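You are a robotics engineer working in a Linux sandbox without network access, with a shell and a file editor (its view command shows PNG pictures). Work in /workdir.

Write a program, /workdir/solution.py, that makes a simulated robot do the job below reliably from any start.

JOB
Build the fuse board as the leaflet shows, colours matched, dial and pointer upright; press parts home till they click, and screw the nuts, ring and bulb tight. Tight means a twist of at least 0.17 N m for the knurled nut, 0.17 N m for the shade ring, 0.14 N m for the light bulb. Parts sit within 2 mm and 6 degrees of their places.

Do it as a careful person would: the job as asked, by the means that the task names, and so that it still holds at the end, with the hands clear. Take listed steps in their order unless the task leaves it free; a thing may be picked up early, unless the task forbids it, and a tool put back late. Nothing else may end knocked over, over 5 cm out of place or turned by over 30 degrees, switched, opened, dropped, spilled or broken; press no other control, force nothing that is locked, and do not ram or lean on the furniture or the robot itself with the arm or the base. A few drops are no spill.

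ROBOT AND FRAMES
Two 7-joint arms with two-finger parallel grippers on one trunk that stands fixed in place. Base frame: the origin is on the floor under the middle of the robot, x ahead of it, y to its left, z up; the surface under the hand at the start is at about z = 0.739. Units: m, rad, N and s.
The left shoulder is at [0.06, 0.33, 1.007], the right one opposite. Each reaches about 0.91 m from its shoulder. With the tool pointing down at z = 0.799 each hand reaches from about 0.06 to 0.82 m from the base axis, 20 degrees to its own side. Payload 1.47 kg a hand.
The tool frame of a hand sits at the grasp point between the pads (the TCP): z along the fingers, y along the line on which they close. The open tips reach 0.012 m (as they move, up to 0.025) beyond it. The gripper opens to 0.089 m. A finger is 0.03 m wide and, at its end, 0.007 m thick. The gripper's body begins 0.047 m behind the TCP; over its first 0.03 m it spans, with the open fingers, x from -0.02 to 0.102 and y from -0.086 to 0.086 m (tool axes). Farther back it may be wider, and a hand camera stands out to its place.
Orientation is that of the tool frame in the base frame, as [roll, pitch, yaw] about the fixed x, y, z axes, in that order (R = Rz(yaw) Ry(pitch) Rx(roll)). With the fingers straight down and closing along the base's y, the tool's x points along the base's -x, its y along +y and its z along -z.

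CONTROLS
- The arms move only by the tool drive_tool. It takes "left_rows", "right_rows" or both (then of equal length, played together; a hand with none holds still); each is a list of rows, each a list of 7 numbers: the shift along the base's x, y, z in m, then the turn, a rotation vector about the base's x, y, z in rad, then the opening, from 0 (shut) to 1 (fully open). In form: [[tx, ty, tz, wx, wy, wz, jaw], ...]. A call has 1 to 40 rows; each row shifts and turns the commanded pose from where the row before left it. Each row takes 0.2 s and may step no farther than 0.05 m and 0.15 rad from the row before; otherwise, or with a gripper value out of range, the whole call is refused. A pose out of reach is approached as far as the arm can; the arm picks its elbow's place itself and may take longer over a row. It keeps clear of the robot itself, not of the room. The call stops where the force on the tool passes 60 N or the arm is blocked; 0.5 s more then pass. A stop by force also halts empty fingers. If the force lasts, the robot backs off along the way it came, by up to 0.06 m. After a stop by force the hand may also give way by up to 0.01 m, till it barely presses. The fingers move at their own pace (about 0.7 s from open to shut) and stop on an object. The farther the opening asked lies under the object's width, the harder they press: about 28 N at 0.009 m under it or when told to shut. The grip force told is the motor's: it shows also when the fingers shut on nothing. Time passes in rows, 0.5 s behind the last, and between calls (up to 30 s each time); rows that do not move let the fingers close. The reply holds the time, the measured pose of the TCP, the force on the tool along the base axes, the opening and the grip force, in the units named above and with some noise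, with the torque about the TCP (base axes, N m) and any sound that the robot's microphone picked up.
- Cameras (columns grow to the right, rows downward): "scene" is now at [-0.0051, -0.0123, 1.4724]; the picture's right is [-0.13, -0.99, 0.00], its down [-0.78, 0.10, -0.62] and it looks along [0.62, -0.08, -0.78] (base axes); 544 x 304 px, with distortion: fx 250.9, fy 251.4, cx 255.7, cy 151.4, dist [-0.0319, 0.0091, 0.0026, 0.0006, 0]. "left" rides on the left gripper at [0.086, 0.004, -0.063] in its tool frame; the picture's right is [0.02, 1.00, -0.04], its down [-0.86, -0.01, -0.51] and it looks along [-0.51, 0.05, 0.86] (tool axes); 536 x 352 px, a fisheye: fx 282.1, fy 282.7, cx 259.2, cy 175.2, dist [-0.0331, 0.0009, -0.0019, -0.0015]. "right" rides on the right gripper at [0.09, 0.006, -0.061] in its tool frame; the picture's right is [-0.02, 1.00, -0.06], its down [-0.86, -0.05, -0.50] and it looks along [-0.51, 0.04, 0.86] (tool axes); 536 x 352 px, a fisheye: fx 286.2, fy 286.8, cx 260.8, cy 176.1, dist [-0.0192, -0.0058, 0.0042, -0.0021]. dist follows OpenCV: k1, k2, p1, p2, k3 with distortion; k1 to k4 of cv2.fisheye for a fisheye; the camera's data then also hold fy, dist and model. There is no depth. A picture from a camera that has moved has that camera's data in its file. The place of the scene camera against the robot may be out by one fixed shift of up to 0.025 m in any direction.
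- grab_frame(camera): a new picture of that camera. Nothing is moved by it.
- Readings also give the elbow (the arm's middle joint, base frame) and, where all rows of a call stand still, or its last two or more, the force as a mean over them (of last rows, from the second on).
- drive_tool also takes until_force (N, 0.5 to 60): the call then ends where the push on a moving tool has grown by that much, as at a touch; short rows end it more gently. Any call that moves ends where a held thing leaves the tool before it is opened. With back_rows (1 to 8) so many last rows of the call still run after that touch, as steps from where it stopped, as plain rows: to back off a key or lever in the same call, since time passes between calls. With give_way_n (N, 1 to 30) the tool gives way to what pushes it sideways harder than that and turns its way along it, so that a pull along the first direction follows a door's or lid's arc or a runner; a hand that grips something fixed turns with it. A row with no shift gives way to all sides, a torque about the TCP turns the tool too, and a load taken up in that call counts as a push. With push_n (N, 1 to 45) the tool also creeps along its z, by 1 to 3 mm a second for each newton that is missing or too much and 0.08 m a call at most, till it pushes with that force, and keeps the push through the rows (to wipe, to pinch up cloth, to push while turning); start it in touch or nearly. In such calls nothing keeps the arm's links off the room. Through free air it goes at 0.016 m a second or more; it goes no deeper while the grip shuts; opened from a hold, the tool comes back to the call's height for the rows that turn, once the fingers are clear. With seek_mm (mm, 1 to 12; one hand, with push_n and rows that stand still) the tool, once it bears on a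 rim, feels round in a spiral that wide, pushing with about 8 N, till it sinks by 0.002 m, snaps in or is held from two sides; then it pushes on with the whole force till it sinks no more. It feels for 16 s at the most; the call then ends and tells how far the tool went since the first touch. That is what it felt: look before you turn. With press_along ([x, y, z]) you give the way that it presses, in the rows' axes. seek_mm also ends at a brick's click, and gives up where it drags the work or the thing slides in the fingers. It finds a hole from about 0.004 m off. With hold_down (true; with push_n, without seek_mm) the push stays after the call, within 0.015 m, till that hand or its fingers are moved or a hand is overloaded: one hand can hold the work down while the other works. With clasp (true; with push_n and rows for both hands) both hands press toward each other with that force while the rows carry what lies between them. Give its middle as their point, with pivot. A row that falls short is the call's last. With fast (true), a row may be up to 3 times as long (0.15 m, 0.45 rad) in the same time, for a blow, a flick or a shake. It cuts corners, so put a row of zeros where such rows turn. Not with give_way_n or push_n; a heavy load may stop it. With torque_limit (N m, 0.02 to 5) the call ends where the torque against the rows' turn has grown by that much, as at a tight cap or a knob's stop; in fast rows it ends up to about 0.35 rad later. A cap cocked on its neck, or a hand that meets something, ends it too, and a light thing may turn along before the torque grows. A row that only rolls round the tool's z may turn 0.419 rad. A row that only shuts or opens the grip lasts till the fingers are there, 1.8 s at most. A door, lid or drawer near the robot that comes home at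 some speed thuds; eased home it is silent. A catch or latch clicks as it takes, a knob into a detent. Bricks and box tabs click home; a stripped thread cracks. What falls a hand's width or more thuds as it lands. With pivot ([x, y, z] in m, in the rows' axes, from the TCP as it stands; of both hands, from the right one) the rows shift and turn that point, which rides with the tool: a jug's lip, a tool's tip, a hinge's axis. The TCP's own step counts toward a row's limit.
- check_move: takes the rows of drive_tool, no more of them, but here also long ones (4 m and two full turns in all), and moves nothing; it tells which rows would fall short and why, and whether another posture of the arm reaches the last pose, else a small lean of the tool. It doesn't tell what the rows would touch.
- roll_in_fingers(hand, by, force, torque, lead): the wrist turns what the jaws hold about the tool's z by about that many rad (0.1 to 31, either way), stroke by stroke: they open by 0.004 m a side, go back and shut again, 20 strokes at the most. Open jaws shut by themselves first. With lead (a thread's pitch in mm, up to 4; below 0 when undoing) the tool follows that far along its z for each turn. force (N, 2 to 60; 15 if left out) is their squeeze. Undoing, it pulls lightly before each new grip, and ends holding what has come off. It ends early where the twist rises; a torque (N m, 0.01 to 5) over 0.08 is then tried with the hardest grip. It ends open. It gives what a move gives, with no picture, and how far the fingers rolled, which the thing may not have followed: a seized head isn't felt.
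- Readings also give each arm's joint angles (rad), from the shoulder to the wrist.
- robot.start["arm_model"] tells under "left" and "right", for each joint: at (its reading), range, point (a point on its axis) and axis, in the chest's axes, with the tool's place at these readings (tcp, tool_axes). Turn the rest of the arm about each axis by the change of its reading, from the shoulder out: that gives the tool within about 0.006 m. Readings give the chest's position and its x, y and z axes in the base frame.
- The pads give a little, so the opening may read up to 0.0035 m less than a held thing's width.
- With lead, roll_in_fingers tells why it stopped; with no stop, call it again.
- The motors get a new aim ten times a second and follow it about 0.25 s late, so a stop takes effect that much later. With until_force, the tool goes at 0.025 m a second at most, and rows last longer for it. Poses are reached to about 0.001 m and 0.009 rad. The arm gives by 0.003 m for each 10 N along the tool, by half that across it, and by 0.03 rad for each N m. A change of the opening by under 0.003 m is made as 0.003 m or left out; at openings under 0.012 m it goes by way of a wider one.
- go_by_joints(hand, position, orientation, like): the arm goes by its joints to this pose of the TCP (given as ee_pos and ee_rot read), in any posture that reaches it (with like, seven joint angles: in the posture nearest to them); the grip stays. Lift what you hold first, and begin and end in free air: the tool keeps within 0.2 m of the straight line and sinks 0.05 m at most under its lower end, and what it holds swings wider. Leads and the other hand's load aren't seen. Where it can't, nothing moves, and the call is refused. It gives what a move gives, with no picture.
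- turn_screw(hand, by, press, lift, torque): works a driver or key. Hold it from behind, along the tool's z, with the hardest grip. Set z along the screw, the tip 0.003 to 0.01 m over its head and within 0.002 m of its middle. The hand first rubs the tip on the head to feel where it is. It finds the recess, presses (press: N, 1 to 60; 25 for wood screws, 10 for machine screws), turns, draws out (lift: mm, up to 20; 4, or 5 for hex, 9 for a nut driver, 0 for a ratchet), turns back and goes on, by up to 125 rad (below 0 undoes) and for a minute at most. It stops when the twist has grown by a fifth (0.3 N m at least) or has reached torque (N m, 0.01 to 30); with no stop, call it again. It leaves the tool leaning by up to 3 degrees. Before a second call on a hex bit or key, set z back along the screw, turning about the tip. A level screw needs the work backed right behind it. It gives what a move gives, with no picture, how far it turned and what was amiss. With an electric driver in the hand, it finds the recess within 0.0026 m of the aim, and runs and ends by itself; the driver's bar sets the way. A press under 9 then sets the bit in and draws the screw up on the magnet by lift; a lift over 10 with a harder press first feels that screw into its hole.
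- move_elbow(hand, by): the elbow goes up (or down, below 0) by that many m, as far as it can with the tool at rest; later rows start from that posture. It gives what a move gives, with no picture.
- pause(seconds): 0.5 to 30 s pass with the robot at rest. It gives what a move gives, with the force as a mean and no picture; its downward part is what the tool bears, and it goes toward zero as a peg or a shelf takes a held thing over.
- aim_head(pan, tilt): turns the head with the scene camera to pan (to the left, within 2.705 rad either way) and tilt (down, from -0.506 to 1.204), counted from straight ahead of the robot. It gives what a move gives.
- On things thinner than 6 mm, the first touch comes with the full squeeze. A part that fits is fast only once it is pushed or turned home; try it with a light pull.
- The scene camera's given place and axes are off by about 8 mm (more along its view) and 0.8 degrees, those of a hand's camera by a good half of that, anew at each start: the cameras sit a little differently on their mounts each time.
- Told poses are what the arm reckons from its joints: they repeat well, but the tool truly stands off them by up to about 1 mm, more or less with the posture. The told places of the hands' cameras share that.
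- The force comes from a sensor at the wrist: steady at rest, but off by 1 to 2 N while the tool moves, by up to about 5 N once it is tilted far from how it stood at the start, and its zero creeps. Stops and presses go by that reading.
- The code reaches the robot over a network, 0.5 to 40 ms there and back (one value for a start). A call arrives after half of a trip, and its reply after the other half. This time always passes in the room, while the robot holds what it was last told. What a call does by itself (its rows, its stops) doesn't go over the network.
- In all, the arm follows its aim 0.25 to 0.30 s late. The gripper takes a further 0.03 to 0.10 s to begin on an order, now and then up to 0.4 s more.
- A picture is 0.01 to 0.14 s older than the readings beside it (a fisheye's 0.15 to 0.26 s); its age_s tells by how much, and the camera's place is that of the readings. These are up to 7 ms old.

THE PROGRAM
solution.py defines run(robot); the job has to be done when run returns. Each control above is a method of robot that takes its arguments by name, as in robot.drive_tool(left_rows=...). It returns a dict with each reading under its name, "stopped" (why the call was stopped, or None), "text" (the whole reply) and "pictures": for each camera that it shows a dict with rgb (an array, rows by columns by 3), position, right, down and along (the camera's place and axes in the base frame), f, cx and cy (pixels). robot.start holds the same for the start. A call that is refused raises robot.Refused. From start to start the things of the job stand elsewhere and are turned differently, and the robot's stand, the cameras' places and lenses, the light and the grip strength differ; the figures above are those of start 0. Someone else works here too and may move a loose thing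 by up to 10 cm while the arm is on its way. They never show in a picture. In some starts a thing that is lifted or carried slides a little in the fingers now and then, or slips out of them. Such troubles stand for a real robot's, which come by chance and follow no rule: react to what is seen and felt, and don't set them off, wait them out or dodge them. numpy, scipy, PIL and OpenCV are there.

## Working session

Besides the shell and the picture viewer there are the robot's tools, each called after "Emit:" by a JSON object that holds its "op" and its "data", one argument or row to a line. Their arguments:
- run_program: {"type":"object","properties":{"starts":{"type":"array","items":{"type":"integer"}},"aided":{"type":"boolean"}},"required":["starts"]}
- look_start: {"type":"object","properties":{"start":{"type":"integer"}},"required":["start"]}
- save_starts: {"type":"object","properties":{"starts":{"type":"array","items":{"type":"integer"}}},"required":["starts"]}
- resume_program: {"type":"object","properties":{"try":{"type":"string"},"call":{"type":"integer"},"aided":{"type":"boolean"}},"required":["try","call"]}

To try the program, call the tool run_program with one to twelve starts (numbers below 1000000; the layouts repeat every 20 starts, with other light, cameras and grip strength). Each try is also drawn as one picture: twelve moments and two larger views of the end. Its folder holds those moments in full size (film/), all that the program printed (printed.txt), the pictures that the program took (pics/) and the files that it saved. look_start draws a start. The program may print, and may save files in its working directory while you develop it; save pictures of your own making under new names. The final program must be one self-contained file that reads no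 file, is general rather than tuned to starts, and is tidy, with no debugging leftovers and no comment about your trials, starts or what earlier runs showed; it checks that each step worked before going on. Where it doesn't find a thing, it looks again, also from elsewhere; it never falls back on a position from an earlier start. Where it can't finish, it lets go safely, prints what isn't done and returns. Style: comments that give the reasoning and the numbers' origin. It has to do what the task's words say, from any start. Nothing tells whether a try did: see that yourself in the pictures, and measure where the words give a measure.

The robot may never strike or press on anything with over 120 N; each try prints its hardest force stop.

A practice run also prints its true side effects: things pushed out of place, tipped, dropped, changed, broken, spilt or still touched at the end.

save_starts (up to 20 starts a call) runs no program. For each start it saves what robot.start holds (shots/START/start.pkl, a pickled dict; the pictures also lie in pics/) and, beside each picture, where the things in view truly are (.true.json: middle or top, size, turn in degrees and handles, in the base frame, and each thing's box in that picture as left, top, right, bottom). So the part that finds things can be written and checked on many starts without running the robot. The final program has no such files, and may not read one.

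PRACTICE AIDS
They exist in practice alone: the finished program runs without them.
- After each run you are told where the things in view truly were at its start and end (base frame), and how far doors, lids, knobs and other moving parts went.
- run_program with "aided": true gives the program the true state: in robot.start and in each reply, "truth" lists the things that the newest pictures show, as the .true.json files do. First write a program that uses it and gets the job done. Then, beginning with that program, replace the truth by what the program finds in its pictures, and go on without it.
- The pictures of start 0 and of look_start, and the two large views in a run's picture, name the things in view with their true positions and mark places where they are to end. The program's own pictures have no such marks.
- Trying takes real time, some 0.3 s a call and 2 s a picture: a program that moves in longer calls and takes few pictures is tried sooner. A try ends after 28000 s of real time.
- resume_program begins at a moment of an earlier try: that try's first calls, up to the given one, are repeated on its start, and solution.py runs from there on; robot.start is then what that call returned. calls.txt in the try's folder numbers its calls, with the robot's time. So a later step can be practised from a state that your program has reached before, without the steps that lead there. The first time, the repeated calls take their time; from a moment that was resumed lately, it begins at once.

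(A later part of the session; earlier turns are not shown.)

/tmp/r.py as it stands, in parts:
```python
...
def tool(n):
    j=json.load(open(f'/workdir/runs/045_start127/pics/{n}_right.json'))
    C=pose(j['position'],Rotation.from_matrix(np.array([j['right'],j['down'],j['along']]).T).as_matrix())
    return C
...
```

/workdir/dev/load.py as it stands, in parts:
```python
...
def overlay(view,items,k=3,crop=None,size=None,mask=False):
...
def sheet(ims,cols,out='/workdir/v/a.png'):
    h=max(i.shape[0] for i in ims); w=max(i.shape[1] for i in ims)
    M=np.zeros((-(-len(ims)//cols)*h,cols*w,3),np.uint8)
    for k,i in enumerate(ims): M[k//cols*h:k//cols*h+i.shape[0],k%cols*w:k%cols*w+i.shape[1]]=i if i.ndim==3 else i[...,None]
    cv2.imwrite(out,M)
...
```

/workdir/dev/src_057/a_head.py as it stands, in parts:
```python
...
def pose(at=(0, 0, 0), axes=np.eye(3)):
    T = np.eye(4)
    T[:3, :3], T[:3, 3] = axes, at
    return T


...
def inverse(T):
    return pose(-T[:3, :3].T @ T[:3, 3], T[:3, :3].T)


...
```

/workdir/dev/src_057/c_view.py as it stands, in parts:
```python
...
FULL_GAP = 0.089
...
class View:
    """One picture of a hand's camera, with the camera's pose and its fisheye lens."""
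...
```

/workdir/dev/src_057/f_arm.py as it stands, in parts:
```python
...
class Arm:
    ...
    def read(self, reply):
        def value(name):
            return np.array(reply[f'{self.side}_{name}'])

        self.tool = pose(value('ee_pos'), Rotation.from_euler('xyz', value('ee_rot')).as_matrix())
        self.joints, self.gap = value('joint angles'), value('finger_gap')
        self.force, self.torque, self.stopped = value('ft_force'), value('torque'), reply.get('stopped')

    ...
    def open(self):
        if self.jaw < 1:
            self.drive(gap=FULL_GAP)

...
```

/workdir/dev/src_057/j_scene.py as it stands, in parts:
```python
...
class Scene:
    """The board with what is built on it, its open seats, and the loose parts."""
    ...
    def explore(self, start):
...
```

```bash
cd /workdir && cat src/g_kinds.py src/h_find.py
```

```text
# ---------------------------------------------------------------------------------------------
# The kinds of parts: how each can lie, how it looks then, and how it can be held.

ROUND, HALF_TURN, ONE_WAY = 0, 2, 1      # symmetry about the upright axis
PIXEL = 1.5 * MM                         # of a template
BUSH, LAMP, KNOB, METER = 'cable bush', 'pilot lamp', 'selector knob', 'voltmeter'
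BASE, CARRIER, BLOCK, LINK = 'fuse base', 'fuse carrier', 'neutral block', 'brass link'
NUT, HOLDER, RING, BULB, STAND = 'knurled nut', 'lamp holder', 'shade ring', 'light bulb', 'bulb stand'
STUDS = 'studs'


class Pinch:
    """All ways for the pads to close on a part along one axis, as tool poses in the part's frame."""

    def __init__(self, shape, axis, width, middle):
        cloud = np.vstack([shape.edges[:, :3], shape.skin[:, :3]])
        across = (cloud - middle) @ axis
        wider = cloud[np.abs(across) > width / 2 + 0.5 * MM]
        faces = [cloud[np.abs(across - side * width / 2) < 0.16 * MM] for side in (-1, 1)]
        x, tip = np.mgrid[-10:10.1:2.5, -12:16.1:1].reshape(2, -1, 1) * MM
        down = X if axis[2] else -Z
        tools, costs, leans = [], [], []
        for number, (y, lean) in enumerate(itertools.product((axis, -axis), np.arange(0, 360, 7.5) * DEG)):
            frame = pose(middle, np.c_[cross(y, down), y, down]) @ turn(lean * Y)
            # How far the points reach in from the edges of a pad, which is 30 mm wide.
            foul, *holds = (np.minimum(15 * MM - np.abs(p[:, 0] - x), tip - p[:, 2]).max(1, initial=-1) / MM
                            for p in (apply(inverse(frame), points) for points in (wider, *faces)))
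            hold = np.minimum(*holds)
            good = (hold > 3.5) & (foul < -1.2)
            shifts = np.tile(np.eye(4), (good.sum(), 1, 1))
            shifts[:, 0, 3:], shifts[:, 2, 3:] = x[good], tip[good] - fingertip(width)
            tools.append(frame @ shifts)
            costs.append(0.02 * (10 - hold[good]).clip(0) ** 2 + (12 * abs(x) + 6 * abs(tip - 4 * MM))[good, 0])
            leans.append(np.full(good.sum(), number))
        self.tools, self.costs, self.leans = map(np.concatenate, (tools, costs, leans))
        self.width = width


class Kind:
    def __init__(self, name, drawing, scale, symmetry, pinches, tips, lies=0):
        """pinches: (axis, width, middle) of the places where the part can be held.

        tips: (axis, degrees) by which it can lie tipped over; lies: how it usually does.
        """
        self.name, self.shape, self.symmetry, self.lies = name, drawing.scaled(scale), symmetry, lies
        self.rests = [self.resting(turn(axis * angle * DEG)) for axis, angle in ((Z, 0), *tips)]
        self.pinches = [Pinch(self.shape, axis, width * scale * MM, middle * scale * MM)
                        for axis, width, middle in pinches]
        self.templates = {}

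    def resting(self, T):
        """The part, turned as in T, on the plane z = 0 with its middle over the origin."""
        T = pose(-T[:3, :3] @ self.shape.middle, T[:3, :3])
        return nudged(T, -apply(T, self.shape.outer)[:, 2].min() * Z)

    def looks(self, rest, slant):
        """Poses and templates for an eye that leans by slant towards x.

        A template lists (layer, row, column) of 40 skin, 40 edge and 16 background samples.
        """
        if (rest, slant) not in self.templates:
            axes = turn(slant * Y)[:3, :3]
            eye = 0.28 * axes[:, 2] + AIM_HEIGHT * Z

            def flat(points):
                p = (points - eye) @ axes
                return p[:, :2] * -0.28 / p[:, 2:] / PIXEL

            def evenly(weights):
                return np.searchsorted(np.cumsum(weights) / weights.sum(), np.arange(0.5, 40) / 40)

            steps = 2 * int(self.shape.radius / (2 * MM))
            yaws = np.arange(steps) * 2 * np.pi / steps
            if abs(self.rests[rest][2, 2]) > 0.99:
                yaws = yaws[:steps // self.symmetry if self.symmetry else 1]
            poses, templates = [turn(yaw * Z) @ self.rests[rest] for yaw in yaws], []
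            for T in poses:
                skin, areas, paints = self.shape.skin_seen(apply(inverse(T), eye))
                points, strokes = self.shape.edges_seen(apply(inverse(T), eye))
                edges = flat(apply(T, points))
                ways = flat(apply(T, points + strokes)) - edges
                layers = EDGE_LAYER + np.round(np.arctan2(*ways.T) * 6 / np.pi) % 6
                templates.append(np.vstack([
                    np.c_[paints, flat(apply(T, skin))][evenly(areas)],
                    np.c_[layers, edges][evenly(np.linalg.norm(ways, axis=1))],
                    np.c_[np.full(16, GROUND), around(edges, 4 * MM / PIXEL)]]))
            self.templates[rest, slant] = poses, np.round(templates).astype('i4')
        return self.templates[rest, slant]


def around(points, margin):
    """Sixteen points just outside the convex outline of these."""
    hull = cv2.convexHull((points[:, None] + margin * circle(8)[:, :2]).reshape(-1, 2).astype('f4'))[:, 0]
    hull = np.vstack([hull, hull[0]])
    along = np.r_[0, np.cumsum(np.linalg.norm(np.diff(hull, axis=0), axis=1))]
    return np.stack([np.interp(np.arange(16) / 16 * along[-1], along, c) for c in hull.T], 1)


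def make_kinds(scale):
    side, over = (Y, 90), (Y, 180)
    return {name: Kind(name, drawing, scale, *rest) for name, drawing, *rest in (
        (BUSH, draw_bush(), ROUND, [(Y, 26.6, 16 * Z), (Z, 21.4, 10.7 * Z)], [side, (Y, 70), over]),
        (LAMP, draw_lamp(), ROUND, [(Y, 29, 23 * Z), (Y, 25.9, 30 * Z), (Z, 37.6, 18.8 * Z)],
         [(Y, 79), (Y, 102), over], 1),
        (KNOB, draw_knob(), ONE_WAY, [(X, 11, 13 * Z), (Y, 34, 2 * Y + 13 * Z), (Y, 36, Y + 8 * Z), (X, 34, 2 * Z)],
         [(Y, 121), (Y, -121), (X, 96), (X, -70), over]),
        (METER, draw_meter(), ONE_WAY, [(Y, 54, 26 * Z), (Y, 45, 10 * Z)], [side, (Y, 77), over]),
        (BASE, draw_base(), HALF_TURN, [(X, 32, 19 * Z), (Y, 78, 14 * Z), (Z, 28.2, 14.1 * Z)],
         [side, over, (X, 90)]),
        (CARRIER, draw_carrier(), HALF_TURN, [(X, 18.4, 29 * Z), (Y, 63, 18.5 * Z), (Z, 39, 19.5 * Z)],
         [side, (Y, 76), (Y, 103), over], 1),
        (BLOCK, draw_block(), HALF_TURN, [(X, 26, 9 * Z), (Z, 18, 9 * Z)], [side]),
        (LINK, draw_link(), HALF_TURN, [(X, 16, 6 * Z), (Z, 11.8, 5.9 * Z)], [side, over]),
        (NUT, draw_nut(), ROUND, [(Y, 24.5, 11 * Z), (Z, 17.7, 8.85 * Z)], [side, over, (Y, 43)]),
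        (HOLDER, draw_holder(), ROUND, [(Y, 32.1, 35 * Z), (Y, 54, 13 * Z)], [(Y, 110), (Y, 42), side, over]),
        (RING, draw_ring(), ROUND, [(Y, 42.5, 8 * Z)], [side]),
        (BULB, draw_bulb(), ROUND, [(Y, 44.9, 51 * Z), (Z, 73.1, 36.55 * Z)], [(Y, 78)], 1),
        (STAND, draw_stand(), HALF_TURN, [], []),
        (STUDS, draw_studs(), HALF_TURN, [(Y, 69.7, 15 * Z)], []))}


# ---------------------------------------------------------------------------------------------
# Finding things in the pictures.

RED, YELLOW, BLUE = 'red', 'yellow', 'blue'
GROUND, EDGE_LAYER = ANY + 1, ANY + 2       # the layers that follow the paints'
AIM_HEIGHT = 0.015                          # about the middle of a part

# Mean and spread of each paint's tones, less the panel's in the same camera.
TONES = {WHITE: ((0.16, 0.11, 0.15), (0.04, 0.06, 0.32)), BLACK: ((0.18, 0.08, -1.0), (0.06, 0.09, 0.32)),
         BRASS: ((0.35, 0.6, -0.35), (0.06, 0.11, 0.38)), BROWN: ((0.47, 0.33, -0.85), (0.08, 0.1, 0.3)),
         STEEL: ((0.18, 0.1, -0.3), (0.06, 0.09, 0.3)), PANEL: ((0, 0, 0), (0.03, 0.03, 0.25)),
         RED: ((1.05, 0.22, -0.7), (0.35, 0.15, 0.35)), YELLOW: ((0.36, 1.1, -0.4), (0.06, 0.42, 0.33)),
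         BLUE: ((-0.12, -0.45, -0.6), (0.2, 0.22, 0.3)), TIMBER: ((0.38, 0.38, -0.7), (0.12, 0.2, 0.4))}


def likelihood(tones, mean, spread):
    """A density with long tails, as shade and blur often carry a pixel far from its paint."""
    far = (tones - np.float32(mean)) / np.float32(spread)
    return (1 + dot(far, far) / 6) ** -4.5 / np.prod(spread)


class Finder:
    def __init__(self, bench):
        self.bench, self.panel = bench, {}

    def find_board(self, views):
        """A rough pose and size: the panel is the one large thing with a cool colour."""
        grid = self.bench.grid(2, PANEL_TOP * MM)
        tones, weights = 0, 1e-9
        for view in views:
            pixels = view.project(grid)
            weight = view.shows(pixels)[..., None] * unit(view.eye - grid)[..., 2:] ** 6
            tones = tones + weight * (sample(view.tones, pixels) - self.bench.wood[view.side])
            weights = weights + weight
        tones = (tones / weights).astype('f4')
        broad = cv2.medianBlur((tones * 100 + 150).clip(0, 255).astype('u1'), 29) / 100 - 1.5
        within = (np.abs(grid[..., 0] - 0.55) < 0.25) & (grid @ self.bench.wall[0] < self.bench.wall[1] - 0.1)
        redness = np.where(within & (grid[..., 1] > -0.45), cv2.blur(broad[..., 0], (15, 15)), 9)
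        seed = np.unravel_index(redness.argmin(), redness.shape)
        mask = np.linalg.norm((tones - broad[seed]) / (0.075, 0.11, 0.6), axis=2) < 1
        labels = cv2.connectedComponents(cv2.morphologyEx(mask.astype('u1'), cv2.MORPH_OPEN, disc(2)))[1]
        near = labels[(np.linalg.norm(grid - grid[seed], axis=2) < 0.1) & (labels > 0)]
        if not len(near):
            raise Trouble('the board is not in sight')
        middle, size, angle = cv2.minAreaRect(grid[labels == np.bincount(near).argmax()][:, :2].astype('f4'))
        T = pose((*middle, self.bench.top)) @ turn((angle + 90 * (size[0] < size[1])) * DEG * Z)
        scale = (sum(size) + 0.01) / sum(BOARD_SIZE) / MM
        # The coloured patches tell which edge is the top.
        patches = np.array([(x + dx, PATCH_Y, 0) for x in WAYS for dx in (-8, 0, 8)]) * scale * MM
        colour = np.linalg.norm((tones - broad[seed])[..., :2], axis=2)
        return max((T, T @ turn(np.pi * Z)),
                   key=lambda T: colour[tuple(self.bench.cells(apply(T, patches)).T // 2)].sum()), scale

    def find_moved_board(self, board, scale, views):
        """Rough poses near the former one: those whose outline best parts the panel's colour from the rest."""
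        rim = circle(48) / np.abs(circle(48)).max(1, keepdims=True) * (*BOARD_SIZE, 0) / 2
        rims = (np.vstack([0.92 * rim, 1.08 * rim]) + PANEL_TOP * Z) * scale * MM
        poses = np.array([nudged(board, shift, yaw * DEG * Z) for yaw in range(-30, 31, 5)
                          for shift in np.mgrid[-12:13, -12:13, 0:1].reshape(3, -1).T * 0.01])
        scores = 0
        for view in views:
            panel = (self.paint_layers(view.tones, view.side)[PANEL] - 0.5) * (view.valid > 0)
            scores += sample(panel, view.project(carried(poses, rims))) @ np.repeat((1, -1), len(rim))
        return poses[np.argsort(scores)[-4:]]

    def tones_of(self, shape, T, views, paint):
        """The tones of the pixels that show this paint of the shape."""
        tones = []
        for view in views:
            points, _, paints = shape.skin_seen(apply(inverse(T), view.eye))
            pixels = view.project(apply(T, points[paints == paint]))
            tones.append(sample(view.tones, pixels)[view.shows(pixels)] - self.panel.get(view.side, 0))
        return np.vstack(tones)

    def learn_panel(self, board, T, views):
        self.panel = {side: np.median(self.tones_of(board, T, [v for v in views if v.side == side], PANEL), 0)
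                      for side in self.bench.wood}

    @staticmethod
    def tints(tones):
        """How far these tones, on the whole, depart from white towards each tint."""
        hue = unit((tones[:, :2] - TONES[WHITE][0][:2]).sum(0))
        return {c: hue @ unit(np.subtract(TONES[c][0], TONES[WHITE][0])[:2]) for c in (RED, YELLOW, BLUE)}

    def patch_colours(self, board, scale, views):
        """The colours of the three ways, from left to right; the board bears the leaflet's marks."""
        tints = []
        for x in WAYS:
            points = apply(board, np.array([(x + dx, PATCH_Y, PANEL_TOP) for dx in (-8, 0, 8)]) * scale * MM)
            tints.append(self.tints(np.vstack([sample(v.tones, v.project(points)) - self.panel[v.side]
                                               for v in self.best_views(points[1], views, (), 3)])))
        return max(itertools.permutations(tints[0]), key=lambda order: sum(t[c] for t, c in zip(tints, order)))

    def paint_layers(self, tones, side, outside=True):
        """For each paint, and for the ground, how much these tones speak for it (0 to 1)."""
        wood = self.bench.wood[side].copy()
        # The light falls unevenly, so the wood's brightness is taken from among these tones.
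        alike = np.linalg.norm((tones - wood)[..., :2], axis=-1) < 0.06
        wood[2] = np.median(np.r_[tones[alike & outside][:, 2], wood[2]])
        wood = likelihood(tones, wood, (0.03, 0.04, 0.17))
        p = {paint: likelihood(tones - self.panel[side], *TONES[paint]) for paint in TONES}
        p[TINT], p[ANY] = p[RED] + p[YELLOW] + p[BLUE], 3.0
        ground = wood + p[PANEL]
        return np.array([p[k] / (p[k] + (wood if k == PANEL else ground) + 3) for k in range(GROUND)]
                        + [ground / (ground + 3)], 'f4')

    def merit(self, shape, T, views, others=()):
        """How well the pictures agree with the shape at T (0 to 1): colours, edges, surroundings."""
        sums, totals = np.zeros(3), np.full(3, 1e-9)
        for view in views:
            points, areas, paints = shape.skin_seen(apply(inverse(T), view.eye))
            pixels = view.project(apply(T, points))
            areas = areas * (view.shows(pixels) & ~view.hidden(apply(T, points), others)) / areas.sum()
            edges = view.project(view.outline(shape, T, others)[0])
            if len(edges) < 8:
                continue
            ring = around(edges, 2 + 2.5 * MM * view.focal[0] / np.linalg.norm(view.eye - T[:3, 3]))
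            layers = self.paint_layers(sample(view.tones, np.vstack([pixels, ring])), view.side,
                                       np.arange(-len(pixels), 16) >= 0)
            painted = areas * (paints != ANY)
            sums += (painted @ layers[paints, np.arange(len(paints))], areas.sum() * view.agreement(shape, T, others),
                     view.shows(ring) @ layers[GROUND, -16:])
            totals += painted.sum(), areas.sum(), view.shows(ring).sum()
        self.terms = sums / totals  # DEV
        colours, edges, ground = sums / totals
        return (0.45 * colours + 0.55 * edges) * (0.4 + 0.6 * ground) * min(1, totals[1] / 0.3)

    @staticmethod
    def best_views(point, views, others, count):
        """The pictures that show this place nearest, steepest and least covered."""
        places = point + np.vstack([0.03 * circle(8), 0.012 * circle(8)])
        worth = [np.mean(v.shows(v.project(places)) & ~v.hidden(places, others)) ** 3
                 * (v.eye[2] - point[2]) / np.linalg.norm(v.eye - point) ** 2.5 for v in views]
        return [views[i] for i in np.argsort(worth)[::-1][:count] if worth[i] > max(0.2, 0.4 * max(worth))]

    def scan(self, view, spot, wanted):
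        """The best template of each (kind, rest) within 3 cm of a spot: (score, kind, rest, pose)."""
        sight = unit(view.eye - spot - AIM_HEIGHT * Z)
        facing, slant = turn(np.arctan2(sight[1], sight[0]) * Z), np.arccos(sight[2])
        axes = (facing @ turn(slant * Y))[:3, :2].T * PIXEL
        pixels = view.project(spot + AIM_HEIGHT * Z + np.moveaxis(np.mgrid[-69:70, -69:70], 0, -1) @ axes)
        rgb = cv2.GaussianBlur(sample(view.rgb, pixels).astype('f4'), (0, 0), 0.7)
        across, down = (cv2.Sobel(rgb, -1, i, 1 - i) / 4 for i in (1, 0))
        rises = np.array([np.linalg.norm(down * c - across * s, axis=2) for c, s, _ in circle(12)[:6]])
        rises *= (rises / (rises.max(0) + 1)) ** 4
        layers = np.vstack([self.paint_layers(sample(view.tones, pixels), view.side), rises / (rises + 14)])
        layers = (np.where(view.shows(pixels), layers, 0.35) * 255).astype('u1')
        windows = np.lib.stride_tricks.sliding_window_view(layers, (39, 39), (1, 2))
        for kind, rest in wanted:
            poses, t = kind.looks(rest, round(slant / 0.2) * 0.2)
            scores = windows[t[..., 0], t[..., 1] + 50, t[..., 2] + 50].sum(1, dtype='u2')
            i, *place = np.unravel_index(scores.argmax(), scores.shape)
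            shift = np.subtract(place, 19) @ axes
            yield (scores.max() / 96 / 255, kind, rest,
                   pose(spot + shift - sight * shift[2] / sight[2]) @ facing @ poses[i])

    def search(self, wanted, spots, views, others):
        """Sightings (merit, kind, tints, pose) of the wanted (kind, rest) near these spots, best first."""
        guesses = [guess for spot in spots for view in self.best_views(spot + AIM_HEIGHT * Z, views, others, 1)
                   for guess in self.scan(view, spot, wanted)]
        tried, sightings = {pair: [] for pair in wanted}, []
        for score, kind, rest, T in sorted(guesses, key=lambda g: -g[0]):
            before = tried[kind, rest]
            if score > 0.35 and len(before) < 24 and all(distance(T, U) > 0.01 for U in before):
                before.append(T)
                best = self.best_views(apply(T, kind.shape.middle), views, others, 3)
                if best:
                    sightings.append(self.examine(kind, T, best, others))
        return sorted(sightings, key=lambda s: -s[0])

    def examine(self, kind, T, views, others):
        size = views[0].focal[0] * MM / np.linalg.norm(views[0].eye - T[:3, 3])
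        T = fit(kind.shape, T, views, FLAT, np.maximum(2, size * np.array([3.5, 2.5, 2, 1.5, 1])), others)
        tints = self.tints(self.tones_of(kind.shape, T, views, TINT))
        return self.merit(kind.shape, T, views, others), kind, tints, T
```

View /workdir/runs/058_start142/film.png

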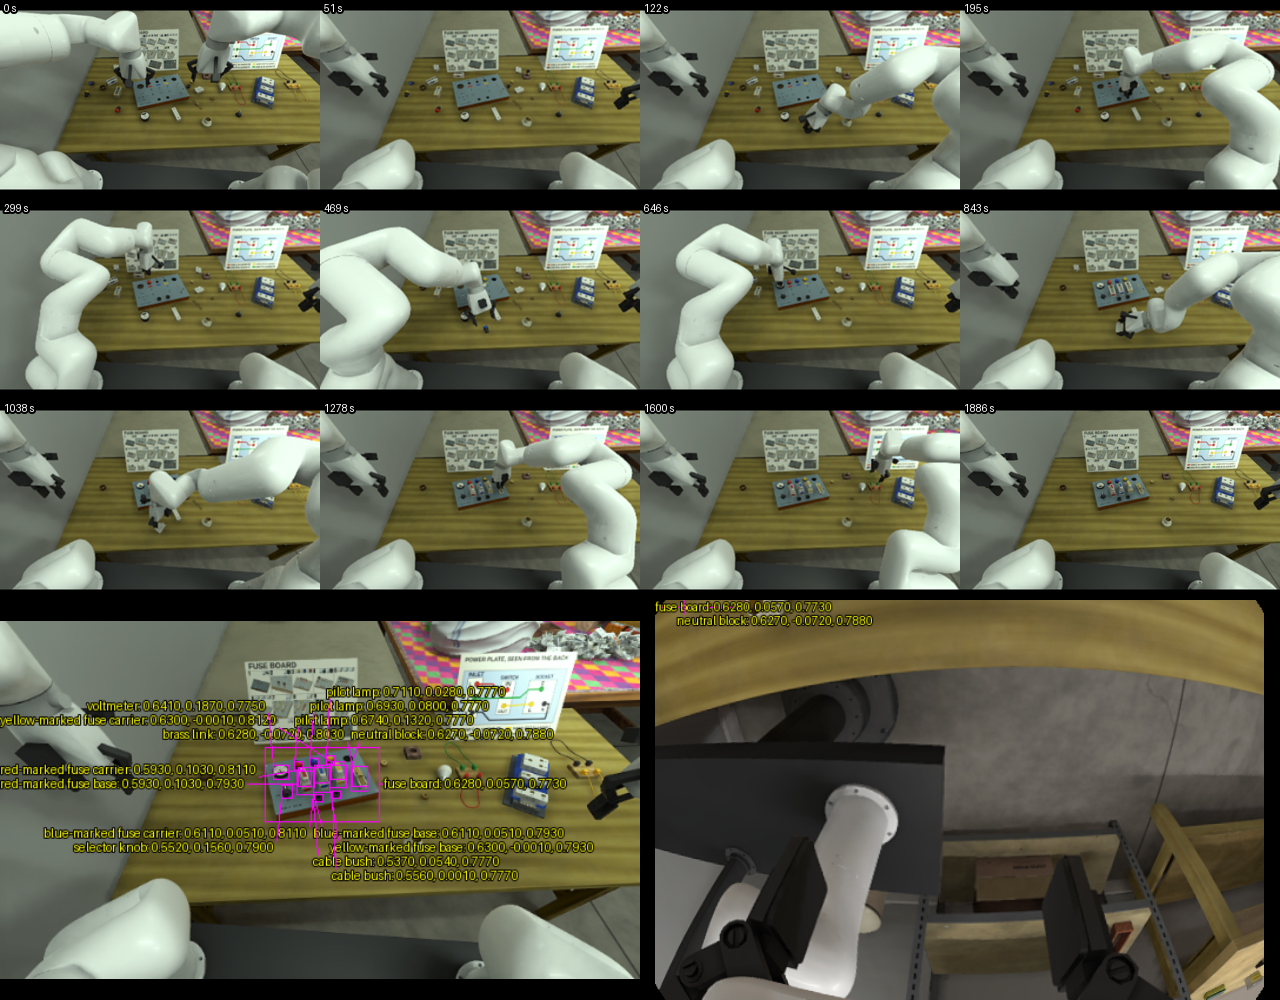

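Emit:
{"op": "save_starts", "data": {
  "starts": [142,143]
}}

```text
shots/142: start.pkl, pics/000_scene.true.json, pics/000_right.true.json, pics/000_left.true.json
shots/143: start.pkl, pics/000_scene.true.json, pics/000_right.true.json, pics/000_left.true.json
```

```bash
cd /workdir && ls runs/058_start142/pics | grep png | tail -80 | tr '\n' ' '; cat dev/load.py; cat dev/x3.py; cat dev/x4.py
```

```text
300_left.png 304_left.png 314_left.png 335_left.png 351_left.png 356_right.png 373_left.png 379_left.png 384_left.png 395_left.png 414_right.png 420_right.png 424_right.png 435_right.png 453_left.png 460_left.png 465_left.png 476_left.png 494_left.png 500_left.png 504_left.png 516_left.png 532_left.png 538_left.png 543_left.png 556_left.png 571_left.png 578_left.png 582_left.png 593_left.png 613_right.png 630_right.png 647_right.png 653_right.png 657_right.png 666_right.png 688_left.png 706_right.png 722_right.png 728_right.png 733_right.png 744_right.png 760_right.png 777_right.png 793_right.png 799_right.png 804_right.png 816_right.png 834_right.png 840_right.png 844_right.png 854_right.png 866_right.png 869_right.png 874_right.png 877_right.png 881_left.png 885_left.png 888_left.png 891_left.png 894_left.png 897_left.png 902_right.png 907_right.png 912_right.png 915_right.png 918_right.png 921_right.png 925_right.png 931_right.png 935_right.png 946_right.png 956_right.png 965_right.png 968_right.png 971_right.png 979_right.png 982_right.png 985_right.png 997_right.png import os
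os.environ['OPENBLAS_NUM_THREADS']='1'
import glob,pickle,sys,time,json
for _f in sorted(glob.glob('/workdir/src/[a-y]_*.py')): exec(compile(open(_f).read(),_f,'exec'))
np.set_printoptions(precision=4,suppress=True,linewidth=160)
def overlay(view,items,k=3,crop=None,size=None,mask=False):
    im=view.rgb[...,::-1].copy(); im=(255*(im/255)**.75).astype('u1')
    if mask: im[view.valid==0,2]=120
    x0=y0=0
    if crop is not None:
        c=view.project(crop[0]); h=int(crop[1]*view.focal[0]/np.linalg.norm(crop[0]-view.eye))+2
        x0,y0=int(c[0])-h,int(c[1])-h; k=size/(2*h)
        im=cv2.warpAffine(im,np.array([[1,0,-x0],[0,1,-y0]],float),(2*h,2*h)); im=cv2.resize(im,(size,size),interpolation=cv2.INTER_CUBIC)
    else: im=cv2.resize(im,None,fx=k,fy=k,interpolation=cv2.INTER_CUBIC)
    for sh,T in items:
        for p in view.project(view.outline(sh,T)[0]):
            x,y=((p-(x0,y0)+.5)*k-.5).round().astype(int); cv2.circle(im,(int(x),int(y)),1 if k>2.5 else 0,(0,255,0),-1)
    return im[::-1,::-1].copy()
def sheet(ims,cols,out='/workdir/v/a.png'):
    h=max(i.shape[0] for i in ims); w=max(i.shape[1] for i in ims)
    M=np.zeros((-(-len(ims)//cols)*h,cols*w,3),np.uint8)
    for k,i in enumerate(ims): M[k//cols*h:k//cols*h+i.shape[0],k%cols*w:k%cols*w+i.shape[1]]=i if i.ndim==3 else i[...,None]
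    cv2.imwrite(out,M)
def toolpose(rep,n): return pose(rep[n+'_ee_pos'],Rotation.from_euler('xyz',rep[n+'_ee_rot']).as_matrix())
def readlog(path):
    out=[]
    with open(path,'rb') as f:
        while True:
            try: out.append(pickle.load(f))
            except EOFError: return out
def mkview(item):
    side,g,r,err=item; v=View(g['pictures'][side],side,toolpose(r,side),r[side+'_finger_gap'],err); v.truth=g.get('truth',[]); return v
def survey(s):
    L=readlog(glob.glob(f'/workdir/runs/00[89]_start{s}/log.pkl')[0]); vs=[mkview(i) for i in L]; tr={}
    for v in vs:
        for t in v.truth: tr[t['name'],tuple(np.round(t['centre'],2))]=t
    b=[t for t in tr.values() if t['name']=='fuse board'][0]
    return vs,list(tr.values()),pose((*b['centre'][:2],b['foot_top_z'][0]))@turn(b['yaw']*DEG*Z),(b['size'][0]+b['size'][1])/.55

import json
from PIL import Image
def rebuilt(robot, folder, start):
    st = pickle.load(open(f'/workdir/shots/{start}/start.pkl', 'rb'))
    real, robot.start = robot.start, st
    s = Scene(robot); robot.start = real
    arms = {a.side: a for a in s.arms}
    fs = sorted(glob.glob(f'/workdir/runs/{folder}/pics/*.json'), key=lambda f: int(f.split('/')[-1].split('_')[0]))
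    def view(f):
        j = json.load(open(f)); j['rgb'] = np.array(Image.open(f[:-4] + 'png').convert('RGB')); side = f[:-5].split('_')[-1]
        C = pose(j['position'], Rotation.from_matrix(np.array([j['right'], j['down'], j['along']]).T).as_matrix())
        return View(j, side, C @ inverse(arms[side].camera), FULL_GAP, np.eye(4))
    fs = [f for f in fs if 'scene' not in f and int(f.split('/')[-1].split('_')[0]) > 0]
    s.survey = lambda jitter=0: [view(f) for f in fs[:12]]
    s.explore(st); del s.survey
    for seat in list(s.seats):
        if seat.step.name != BULB:
            p = s.loose(seat.step.name)[0]; s.bench.vacate([(p.kind.shape, p.pose)]); s.ear.clicks = seat.step.clicks; s.tick_off(p, seat)
    for a in s.arms: a.read(real); a.parked = a.joints
    s.arms[1].parked = s.arms[1].postures(np.array([pose((0.3, -0.48, 1.08)) @ tool_down(0)]))[0]
    return Job(s)
def run(robot):
    job = rebuilt(robot, '045_start127', 127)
    call = Arm.call
    def watched(arm, control, **k):
        call(arm, control, **k)
        if control == 'go_by_joints':
            print('   q', arm.joints, [(t['centre'], t['tilt']) for t in robot.grab_frame(camera='scene')['truth'] if t['name'] == 'red-marked fuse carrier'])
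    Arm.call = watched
    travel = Arm.travel
    def told(arm, joints, load=()):
        q = arm.joints
        for e in [*next(arm.routes(joints, load)), joints]:
            print('   leg', [int(r.min() / MM) for r in arm.rooms(np.linspace(q, e, 60), load)]); q = e
        travel(arm, joints, load)
    Arm.travel = told
    class Done(Exception): pass
    def stop(*a): raise Done
    Errand.work_in = stop
    try:
        for _ in range(3): job.advance(STEPS[-1])
    except Done: pass


def run(robot):
    job = rebuilt(robot, '045_start127', 127)
    def state(): return [(t['centre'], t['tilt'], t['foot_top_z']) for t in robot.grab_frame(camera='scene')['truth'] if 'carrier' in t['name']]
    cc = Job.check_carriers
    def check_carriers(j):
        global SAG
        SAG = 0.035
        print('XX before', state()); cc(j); j.scene.arms[1].park(); j.scene.arms[0].park(); print('XX after', state())
    Job.check_carriers = check_carriers
    job.build()
    print('\n' * 2500)
```

```bash
cd /workdir && cat > dev/offline.py <<'EOF'
exec(open('/workdir/dev/load.py').read())
from PIL import Image
class FakeRobot:
    class Refused(Exception): pass
def picfiles(folder):
    fs = sorted(glob.glob(f'/workdir/runs/{folder}/pics/*.json'), key=lambda f: int(f.split('/')[-1].split('_')[0]))
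    return [f for f in fs if 'scene' not in f and int(f.split('/')[-1].split('_')[0]) > 0]
def num(f): return int(f.split('/')[-1].split('_')[0])
def fview(s, f, err=True):
    arms = {a.side: a for a in s.arms}
    j = json.load(open(f)); j['rgb'] = np.array(Image.open(f[:-4] + 'png').convert('RGB')); side = f[:-5].split('_')[-1]
    C = pose(j['position'], Rotation.from_matrix(np.array([j['right'], j['down'], j['along']]).T).as_matrix())
    return View(j, side, C @ inverse(arms[side].camera), FULL_GAP, arms[side].camera_error if err else np.eye(4))
def offline(folder, start):
    r = FakeRobot(); r.start = st = pickle.load(open(f'/workdir/shots/{start}/start.pkl', 'rb'))
    s = Scene(r); fs = picfiles(folder)
    s.survey = lambda jitter=0: [fview(s, f, False) for f in fs[:12]]
    s.explore(st); del s.survey
    return s, fs
EOF
python3 - <<'EOF'
import json,glob
tr={}
for f in glob.glob('/workdir/shots/142/pics/*.true.json'):
    j=json.load(open(f)); j=j if isinstance(j,list) else j.get('things',j)
    for t in j: tr[t['name'],tuple(t.get('centre',t.get('middle',[])))]=t
for k in sorted(tr): print(k)
EOF
grep -n "def say" -A8 src/*.py dev/*.py | head -30
cat > /tmp/a.py <<'EOF'
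exec(open('/workdir/dev/offline.py').read())
s,fs=offline('058_start142',142)
for f in fs:
    if num(f)>850:
        v=fview(s,f); print(num(f), v.side, v.tool[:3,3].round(3), end=' | ')
EOF
time python3 /tmp/a.py
```

```text
('blue-marked fuse base', (0.705, 0.406, 0.752))
('blue-marked fuse carrier', (0.858, 0.414, 0.751))
('brass link', (0.543, -0.188, 0.744))
('cable bush', (0.69, -0.139, 0.749))
('cable bush', (0.862, -0.299, 0.749))
('fuse board', (0.629, 0.057, 0.773))
('neutral block', (0.457, -0.052, 0.747))
('pilot lamp', (0.463, 0.3, 0.752))
('pilot lamp', (0.573, 0.538, 0.752))
('pilot lamp', (0.675, 0.545, 0.752))
('red-marked fuse base', (0.784, 0.225, 0.752))
('red-marked fuse carrier', (0.87, -0.226, 0.751))
('selector knob', (0.48, -0.428, 0.749))
('voltmeter', (0.418, 0.128, 0.755))
('yellow-marked fuse base', (0.604, 0.336, 0.752))
('yellow-marked fuse carrier', (0.66, -0.206, 0.751))
dev/dev_log.py:8:def say(*a):
dev/dev_log.py-9-    print('   ', *a, flush=True)
dev/dev_log.py-10-SCENE = []
dev/dev_log.py-11-def log_call(arm, rep, control, k):
dev/dev_log.py-12-    arm.reply = rep
dev/dev_log.py-13-    extra = [l for l in rep['text'].split('\n') if not l.startswith(PLAIN)]
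dev/dev_log.py-14-    opts = {a: b for a, b in k.items() if a not in ('left_rows', 'right_rows', 'hand', 'position', 'orientation', 'like')}
dev/dev_log.py-15-    rows = k.get(arm.side + '_rows')
dev/dev_log.py-16-    if rows: opts['d'] = (np.array(rows)[:, :3].sum(0) / MM).round(1).tolist()Traceback (most recent call last):
  File "/tmp/a.py", line 2, in <module>
    s,fs=offline('058_start142',142)
         ~~~~~~~^^^^^^^^^^^^^^^^^^^^
  File "<string>", line 18, in offline
  File "/workdir/src/j_scene.py", line 76, in explore
    say('board', self.board[:3, 3], self.scale, [round(v.agreement(shape, self.board), 2) for v in views])  # DEV
    ^^^
NameError: name 'say' is not defined

real	0m1.454s
user	0m1.236s
sys	0m0.152s
```

```bash
cd /workdir && cat dev/dev_log.py; sed -i '2a def say(*a): print("   ",*a)\ndef check(*a): return ""\ndef log_call(*a): pass\ndef log_view(*a): pass' dev/offline.py && time python3 /tmp/a.py
```

```text
import pickle, time, os
np.set_printoptions(precision=4, suppress=True, linewidth=200)
PLAIN = ('clock', 'left_', 'right_', 'chest', 'head pan', 'left joints', 'right joints', 'stops so far', 'stopped in row', 'hardest press')
T0 = time.time()
NPIC = [0]
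def say(*a):
    print('   ', *a, flush=True)
SCENE = []
def log_call(arm, rep, control, k):
    arm.reply = rep
    extra = [l for l in rep['text'].split('\n') if not l.startswith(PLAIN)]
    opts = {a: b for a, b in k.items() if a not in ('left_rows', 'right_rows', 'hand', 'position', 'orientation', 'like')}
    rows = k.get(arm.side + '_rows')
    if rows: opts['d'] = (np.array(rows)[:, :3].sum(0) / MM).round(1).tolist()
    if 'like' in k and np.abs(arm.joints - k['like']).max() > 0.1: opts['DQ'] = (arm.joints - k['like']).round(2).tolist()
    stop = (rep['stopped'] or '').split(';')[0].replace('the force on the tool changed by as much as was asked', 'FORCE')
    print('%6.1f' % rep['clock'], arm.side[0], control[:5], *['%s=%s' % o for o in opts.items()], (arm.tool[:3, 3] / MM).round(1).tolist(), 'F', rep[arm.side + '_ft_force'],
          'g%.1f' % (arm.gap / MM), stop, *extra, flush=True)
def log_picture(arm, reply):
    with open('log.pkl', 'ab') as f:
        pickle.dump((arm.side, reply, arm.reply, arm.camera_error), f)
    say('picture', NPIC[0], 'real %.0f cpu %.0f' % (time.time() - T0, time.process_time())); NPIC[0] += 1
    arm.truth = reply.get('truth', [])
    TRUTH[:] = arm.truth
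TRUTH = []
def check(view, kind, T):
    p = apply(T, kind.shape.middle)
    c = [t for t in TRUTH if kind.name in t['name']]
    if not c: return ''
    t = min(c, key=lambda t: np.linalg.norm(p - t['centre']))
    d = (t['centre'] - p)
    return 'TRUE-est(tool) %s tilt %s yaw %s/%.0f' % ((d @ view.tool[:3, :3] / MM).round(1), t['tilt'], t['yaw'], np.arctan2(T[1, 0], T[0, 0]) / DEG)
import zlib, glob
ONLY = ()
class Recorder:
    def __init__(s, robot): s.robot, s.start, s.Refused, s.clock, s.n = robot, robot.start, robot.Refused, robot.start['clock'], 0
    def put(s, *item):
        with open('tape.pkl', 'ab') as f: pickle.dump(item, f)
    def __getattr__(s, control):
        def call(**k):
            s.n += 1
            try: rep = getattr(s.robot, control)(**k)
            except s.Refused as e:
                s.put(control, k, str(e)); raise
            s.clock = rep.get('clock', s.clock)
            s.put(control, k, NPIC[0] if control == 'grab_frame' else {a: b for a, b in rep.items() if a not in ('pictures', 'truth')})
            return rep
        return call
ARM_KEYS = 'bias jaw camera_error parked camera tool joints gap force torque stopped'.split()
def state_of(job):
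    s, b = job.scene, job.bench
    return dict(clear=zlib.compress(b.clear.tobytes()), bench={k: getattr(b, k) for k in ('top', 'wall', 'wood')}, panel=s.finder.panel,
                scene={k: v for k, v in vars(s).items() if k not in ('bench', 'finder', 'arms', 'parts', 'seats', 'doubts', 'built', 'kinds', 'done', 'ear')}, ear=dict(vars(s.ear)),
                seats=[(t.step.name, t.pose, t.colour) for t in s.seats], doubts=[(k.name, p) for k, p in s.doubts],
                parts=[dict(vars(p), kind=p.kind.name) for p in s.parts], arms=[{k: getattr(a, k) for k in ARM_KEYS} for a in s.arms],
                job={k: v for k, v in vars(job).items() if k not in ('scene', 'bench', 'ear')}, chance=CHANCE.bit_generator.state)
def job_of(d, robot, start):
    real, robot.start = robot.start, start
    s = Scene(robot); robot.start = real; b = s.bench; job = Job(s)
    b.clear = np.frombuffer(zlib.decompress(d['clear']), 'f4').reshape(MAP_SIZE).copy(); vars(b).update(d['bench']); s.finder.panel = d['panel']
    vars(s.ear).update(d.get('ear', {})); vars(s).update(d['scene']); vars(job).update(d['job']); CHANCE.bit_generator.state = d['chance']
    s.kinds, s.built = make_kinds(s.scale), draw_board().scaled(s.scale)
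    for t in [Seat(step, place, s.scale) for step in STEPS for place in step.places]:
        m = [c for n, T, c in d['seats'] if n == t.step.name and np.allclose(T[:2], t.pose[:2], atol=2e-3)]
        if m: t.colour = m[0]; s.seats.append(t)
        elif not ONLY or t.step.name in ONLY: s.built.join(s.kinds[t.step.name].shape, t.pose); s.done.append(t)
    s.doubts = [(s.kinds[n], p) for n, p in d['doubts']]
    for p in d['parts']:
        s.parts.append(Part(s.kinds[p['kind']], p['tints'], p['pose'])); vars(s.parts[-1]).update(p, kind=s.kinds[p['kind']])
    for a, v in zip(s.arms, d['arms']): vars(a).update(v)
    s.furnish()
    return job
_advance = Job.advance
def advance(job, step):
    r = job.scene.arms[0].robot
    if isinstance(r, Recorder): r.put('state', (r.n, r.clock, step.name), state_of(job))
    say('@ call', r.n)
    return _advance(job, step)
Job.advance = advance
def readlog(path):
    out = []
    with open(path, 'rb') as f:
        while True:
            try: out.append(pickle.load(f))
            except (EOFError, pickle.UnpicklingError): return out
def resumed(robot):
    for path in sorted(glob.glob('/workdir/runs/*/tape.pkl'))[::-1]:
        for item in readlog(path):
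            if item[0] == 'state' and abs(item[1][1] - robot.start['clock']) < 2 and all(
                    np.allclose(a['tool'][:3, 3], robot.start[n + '_ee_pos'], atol=1e-3) for n, a in zip(SHOULDER, item[2]['arms'])):
                job = job_of(item[2], robot, pickle.load(open('/workdir/shots/0/start.pkl', 'rb'))); SCENE.append(job.scene)
                try: job.build(); print('The fuse board is built.')
                except Trouble as e: print('Stopped:', e)
                return
    print('NO STATE')
_run = run
def run(robot):
    import traceback
    try:
        (resumed if robot.start['clock'] > 0 else _run)(Recorder(robot))
        sc = SCENE[0]; v = sc.overlook(sc.board[:3, 3], 0.25); say('FINAL picture', NPIC[0] - 1)
        for t in TRUTH:
            b = [t for t in TRUTH if t['name'] == 'fuse board'][0]
            B = pose((*b['centre'][:2], b['foot_top_z'][0])) @ turn(b['yaw'] * DEG * Z)
            say('END', t['name'], (apply(inverse(B), t['centre']) / MM / sc.scale).round(1), 'yaw', (t['yaw'] - b['yaw'] + 180) % 360 - 180, 'tilt', t['tilt'])
    except Exception: print(traceback.format_exc())
    print('\n' * 2500)
    board [0.6284 0.0572 0.7378] 1.003354402928442 [np.float64(0.78), np.float64(0.8), np.float64(0.64), np.float64(0.65), np.float64(0.76), np.float64(0.86), np.float64(0.75), np.float64(0.67), np.float64(0.42), np.float64(0.44), np.float64(0.83), np.float64(0.79), np.float64(0.74), np.float64(0.64)]
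    colours ('red', 'blue', 'yellow')
    found neutral block [ 0.4564 -0.0516  0.7378] 0.88 tilt 0
    found lamp holder [ 0.4077 -0.225   0.7378] 0.86 tilt 0
    found cable bush [ 0.6894 -0.1395  0.7378] 0.84 tilt 0
    found cable bush [ 0.8607 -0.2985  0.7378] 0.82 tilt 0
    found fuse carrier [ 0.6588 -0.2065  0.7378] 0.81 tilt 90
    found voltmeter [0.4177 0.1279 0.7378] 0.79 tilt 0
    found fuse carrier [0.858  0.4144 0.7378] 0.79 tilt 90
    found fuse carrier [ 0.8688 -0.2255  0.7378] 0.78 tilt 90
    found light bulb [ 0.6885 -0.3664  0.7378] 0.78 tilt 78
    found fuse base [0.705  0.4055 0.7378] 0.78 tilt 0
    found fuse base [0.7836 0.2253 0.7378] 0.75 tilt 0
    found fuse base [0.6048 0.336  0.7378] 0.73 tilt 0
    found selector knob [ 0.4789 -0.4268  0.7378] 0.72 tilt 0
    found pilot lamp [0.6752 0.5444 0.7378] 0.70 tilt 79
    found bulb stand [ 0.8083 -0.2783  0.7378] 0.68 tilt 0
    found pilot lamp [0.5726 0.538  0.7378] 0.66 tilt 79
    found shade ring [0.6421 0.4538 0.7378] 0.59 tilt 0
    found pilot lamp [0.463  0.3    0.7378] 0.58 tilt 79
    found knurled nut [ 0.5947 -0.289   0.7378] 0.56 tilt 0
    found knurled nut [ 0.6891 -0.4663  0.7378] 0.41 tilt 0
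    found brass link [ 0.7069 -0.4631  0.7378] 0.41 tilt 0
854 right [ 0.625 -0.072  0.857] | 866 right [ 0.693 -0.43   0.832] | 869 right [ 0.703 -0.471  0.839] | 874 right [ 0.72  -0.43   0.892] | 877 right [ 0.636 -0.441  0.922] | 881 left [0.384 0.426 0.958] | 885 left [0.314 0.325 0.958] | 888 left [0.344 0.178 0.948] | 891 left [0.63  0.117 0.945] | 894 left [0.652 0.273 0.948] | 897 left [0.751 0.516 0.958] | 902 right [ 0.32  -0.504  0.953] | 907 right [ 0.284 -0.358  0.942] | 912 right [ 0.334 -0.102  0.95 ] | 915 right [ 0.667 -0.1    0.95 ] | 918 right [ 0.729 -0.257  0.944] | 921 right [ 0.663 -0.496  0.952] | 925 right [ 0.542 -0.189  0.845] | 931 right [ 0.542 -0.188  0.765] | 935 right [ 0.626 -0.072  0.903] | 946 right [ 0.626 -0.073  0.868] | 956 right [ 0.725 -0.455  0.854] | 965 right [ 0.724 -0.445  0.851] | 968 right [ 0.712 -0.48   0.847] | 971 right [ 0.68  -0.467  0.851] | 979 right [ 0.68  -0.468  0.851] | 982 right [ 0.681 -0.468  0.851] | 985 right [ 0.691 -0.46   0.851] | 997 right [ 0.691 -0.461  0.851] | 1007 left [0.447 0.513 0.958] | 1010 left [0.351 0.239 0.954] | 1013 left [0.378 0.121 0.958] | 1016 left [0.729 0.082 0.958] | 1019 left [0.718 0.234 0.954] | 1022 left [0.754 0.448 0.958] | 1026 right [ 0.343 -0.442  0.953] | 1029 right [ 0.365 -0.306  0.954] | 1032 right [ 0.327 -0.095  0.952] | 1035 right [ 0.687 -0.055  0.952] | 1038 right [ 0.708 -0.218  0.954] | 1041 right [ 0.726 -0.462  0.942] | 1046 right [ 0.71  -0.424  0.849] | 1049 right [ 0.709 -0.452  0.848] | 1057 right [ 0.709 -0.432  0.851] | 1060 right [ 0.712 -0.436  0.847] | 1063 right [ 0.706 -0.435  0.847] | 1066 right [ 0.688 -0.463  0.847] | 1069 right [ 0.705 -0.484  0.847] | 1078 right [ 0.689 -0.454  0.847] | 1081 right [ 0.679 -0.44   0.849] | 1085 right [ 0.675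 -0.489  0.893] | 1088 right [ 0.641 -0.477  0.889] | 1094 left [0.369 0.478 0.958] | 1098 left [0.312 0.215 0.958] | 1101 left [0.425 0.083 0.96 ] | 1104 left [0.712 0.065 0.958] | 1107 left [0.713 0.288 0.948] | 1110 left [0.645 0.417 0.953] | 1115 right [ 0.401 -0.483  0.953] | 1118 right [ 0.343 -0.298  0.944] | 1121 right [ 0.332 -0.15   0.944] | 1124 right [ 0.684 -0.107  0.953] | 1127 right [ 0.714 -0.241  0.953] | 1130 right [ 0.71  -0.469  0.952] | 1135 right [ 0.708 -0.432  0.851] | 1145 left [0.356 0.395 0.948] | 1148 left [0.336 0.293 0.954] | 1151 left [0.285 0.133 0.953] | 1154 left [0.704 0.153 0.958] | 1157 left [0.681 0.375 0.949] | 1160 left [0.659 0.485 0.958] | 1164 right [ 0.432 -0.393  0.953] | 1167 right [ 0.397 -0.25   0.952] | 1170 right [ 0.386 -0.084  0.95 ] | 1173 right [ 0.681 -0.055  0.952] | 1176 right [ 0.653 -0.26   0.953] | 1179 right [ 0.643 -0.443  0.949] | 1184 right [ 0.692 -0.477  0.832] | 1187 right [ 0.678 -0.488  0.908] | 1190 right [ 0.731 -0.457  0.851] | 1193 right [ 0.732 -0.457  0.852] | 1204 right [ 0.732 -0.461  0.852] | 1215 right [ 0.732 -0.459  0.852] | 1226 right [ 0.732 -0.458  0.852] | 1240 left [0.318 0.465 0.958] | 1243 left [0.348 0.332 0.998] | 1246 left [0.286 0.145 0.948] | 1249 left [0.66  0.066 0.948] | 1252 left [0.651 0.24  0.949] | 1255 left [0.678 0.434 0.958] | 1259 right [ 0.346 -0.465  0.948] | 1262 right [ 0.335 -0.361  0.947] | 1266 right [ 0.416 -0.061  0.953] | 1269 right [ 0.628 -0.135  0.945] | 1272 right [ 0.664 -0.257  0.945] | 1275 right [ 0.704 -0.46   0.953] | 1279 right [ 0.732 -0.453  0.859] | 
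real	0m22.361s
user	0m22.056s
sys	0m0.224s
```

```bash
cd /workdir && cat > /tmp/a.py <<'EOF'
exec(open('/workdir/dev/offline.py').read())
say=lambda *a:None
s,fs=offline('058_start142',142)
ims=[]
for f in fs[6:12]:
    v=fview(s,f); ims.append(overlay(v,[(p.kind.shape,p.pose) for p in s.parts],k=1.5))
sheet(ims[2:],2)
ims=[]
for f in fs[:6]:
    v=fview(s,f); ims.append(overlay(v,[(p.kind.shape,p.pose) for p in s.parts],k=1.5))
sheet([ims[i] for i in (0,2,3,5)],2,'/workdir/v/b.png')
EOF
time python3 /tmp/a.py
```

```text
real	0m21.348s
user	0m21.081s
sys	0m0.231s
```

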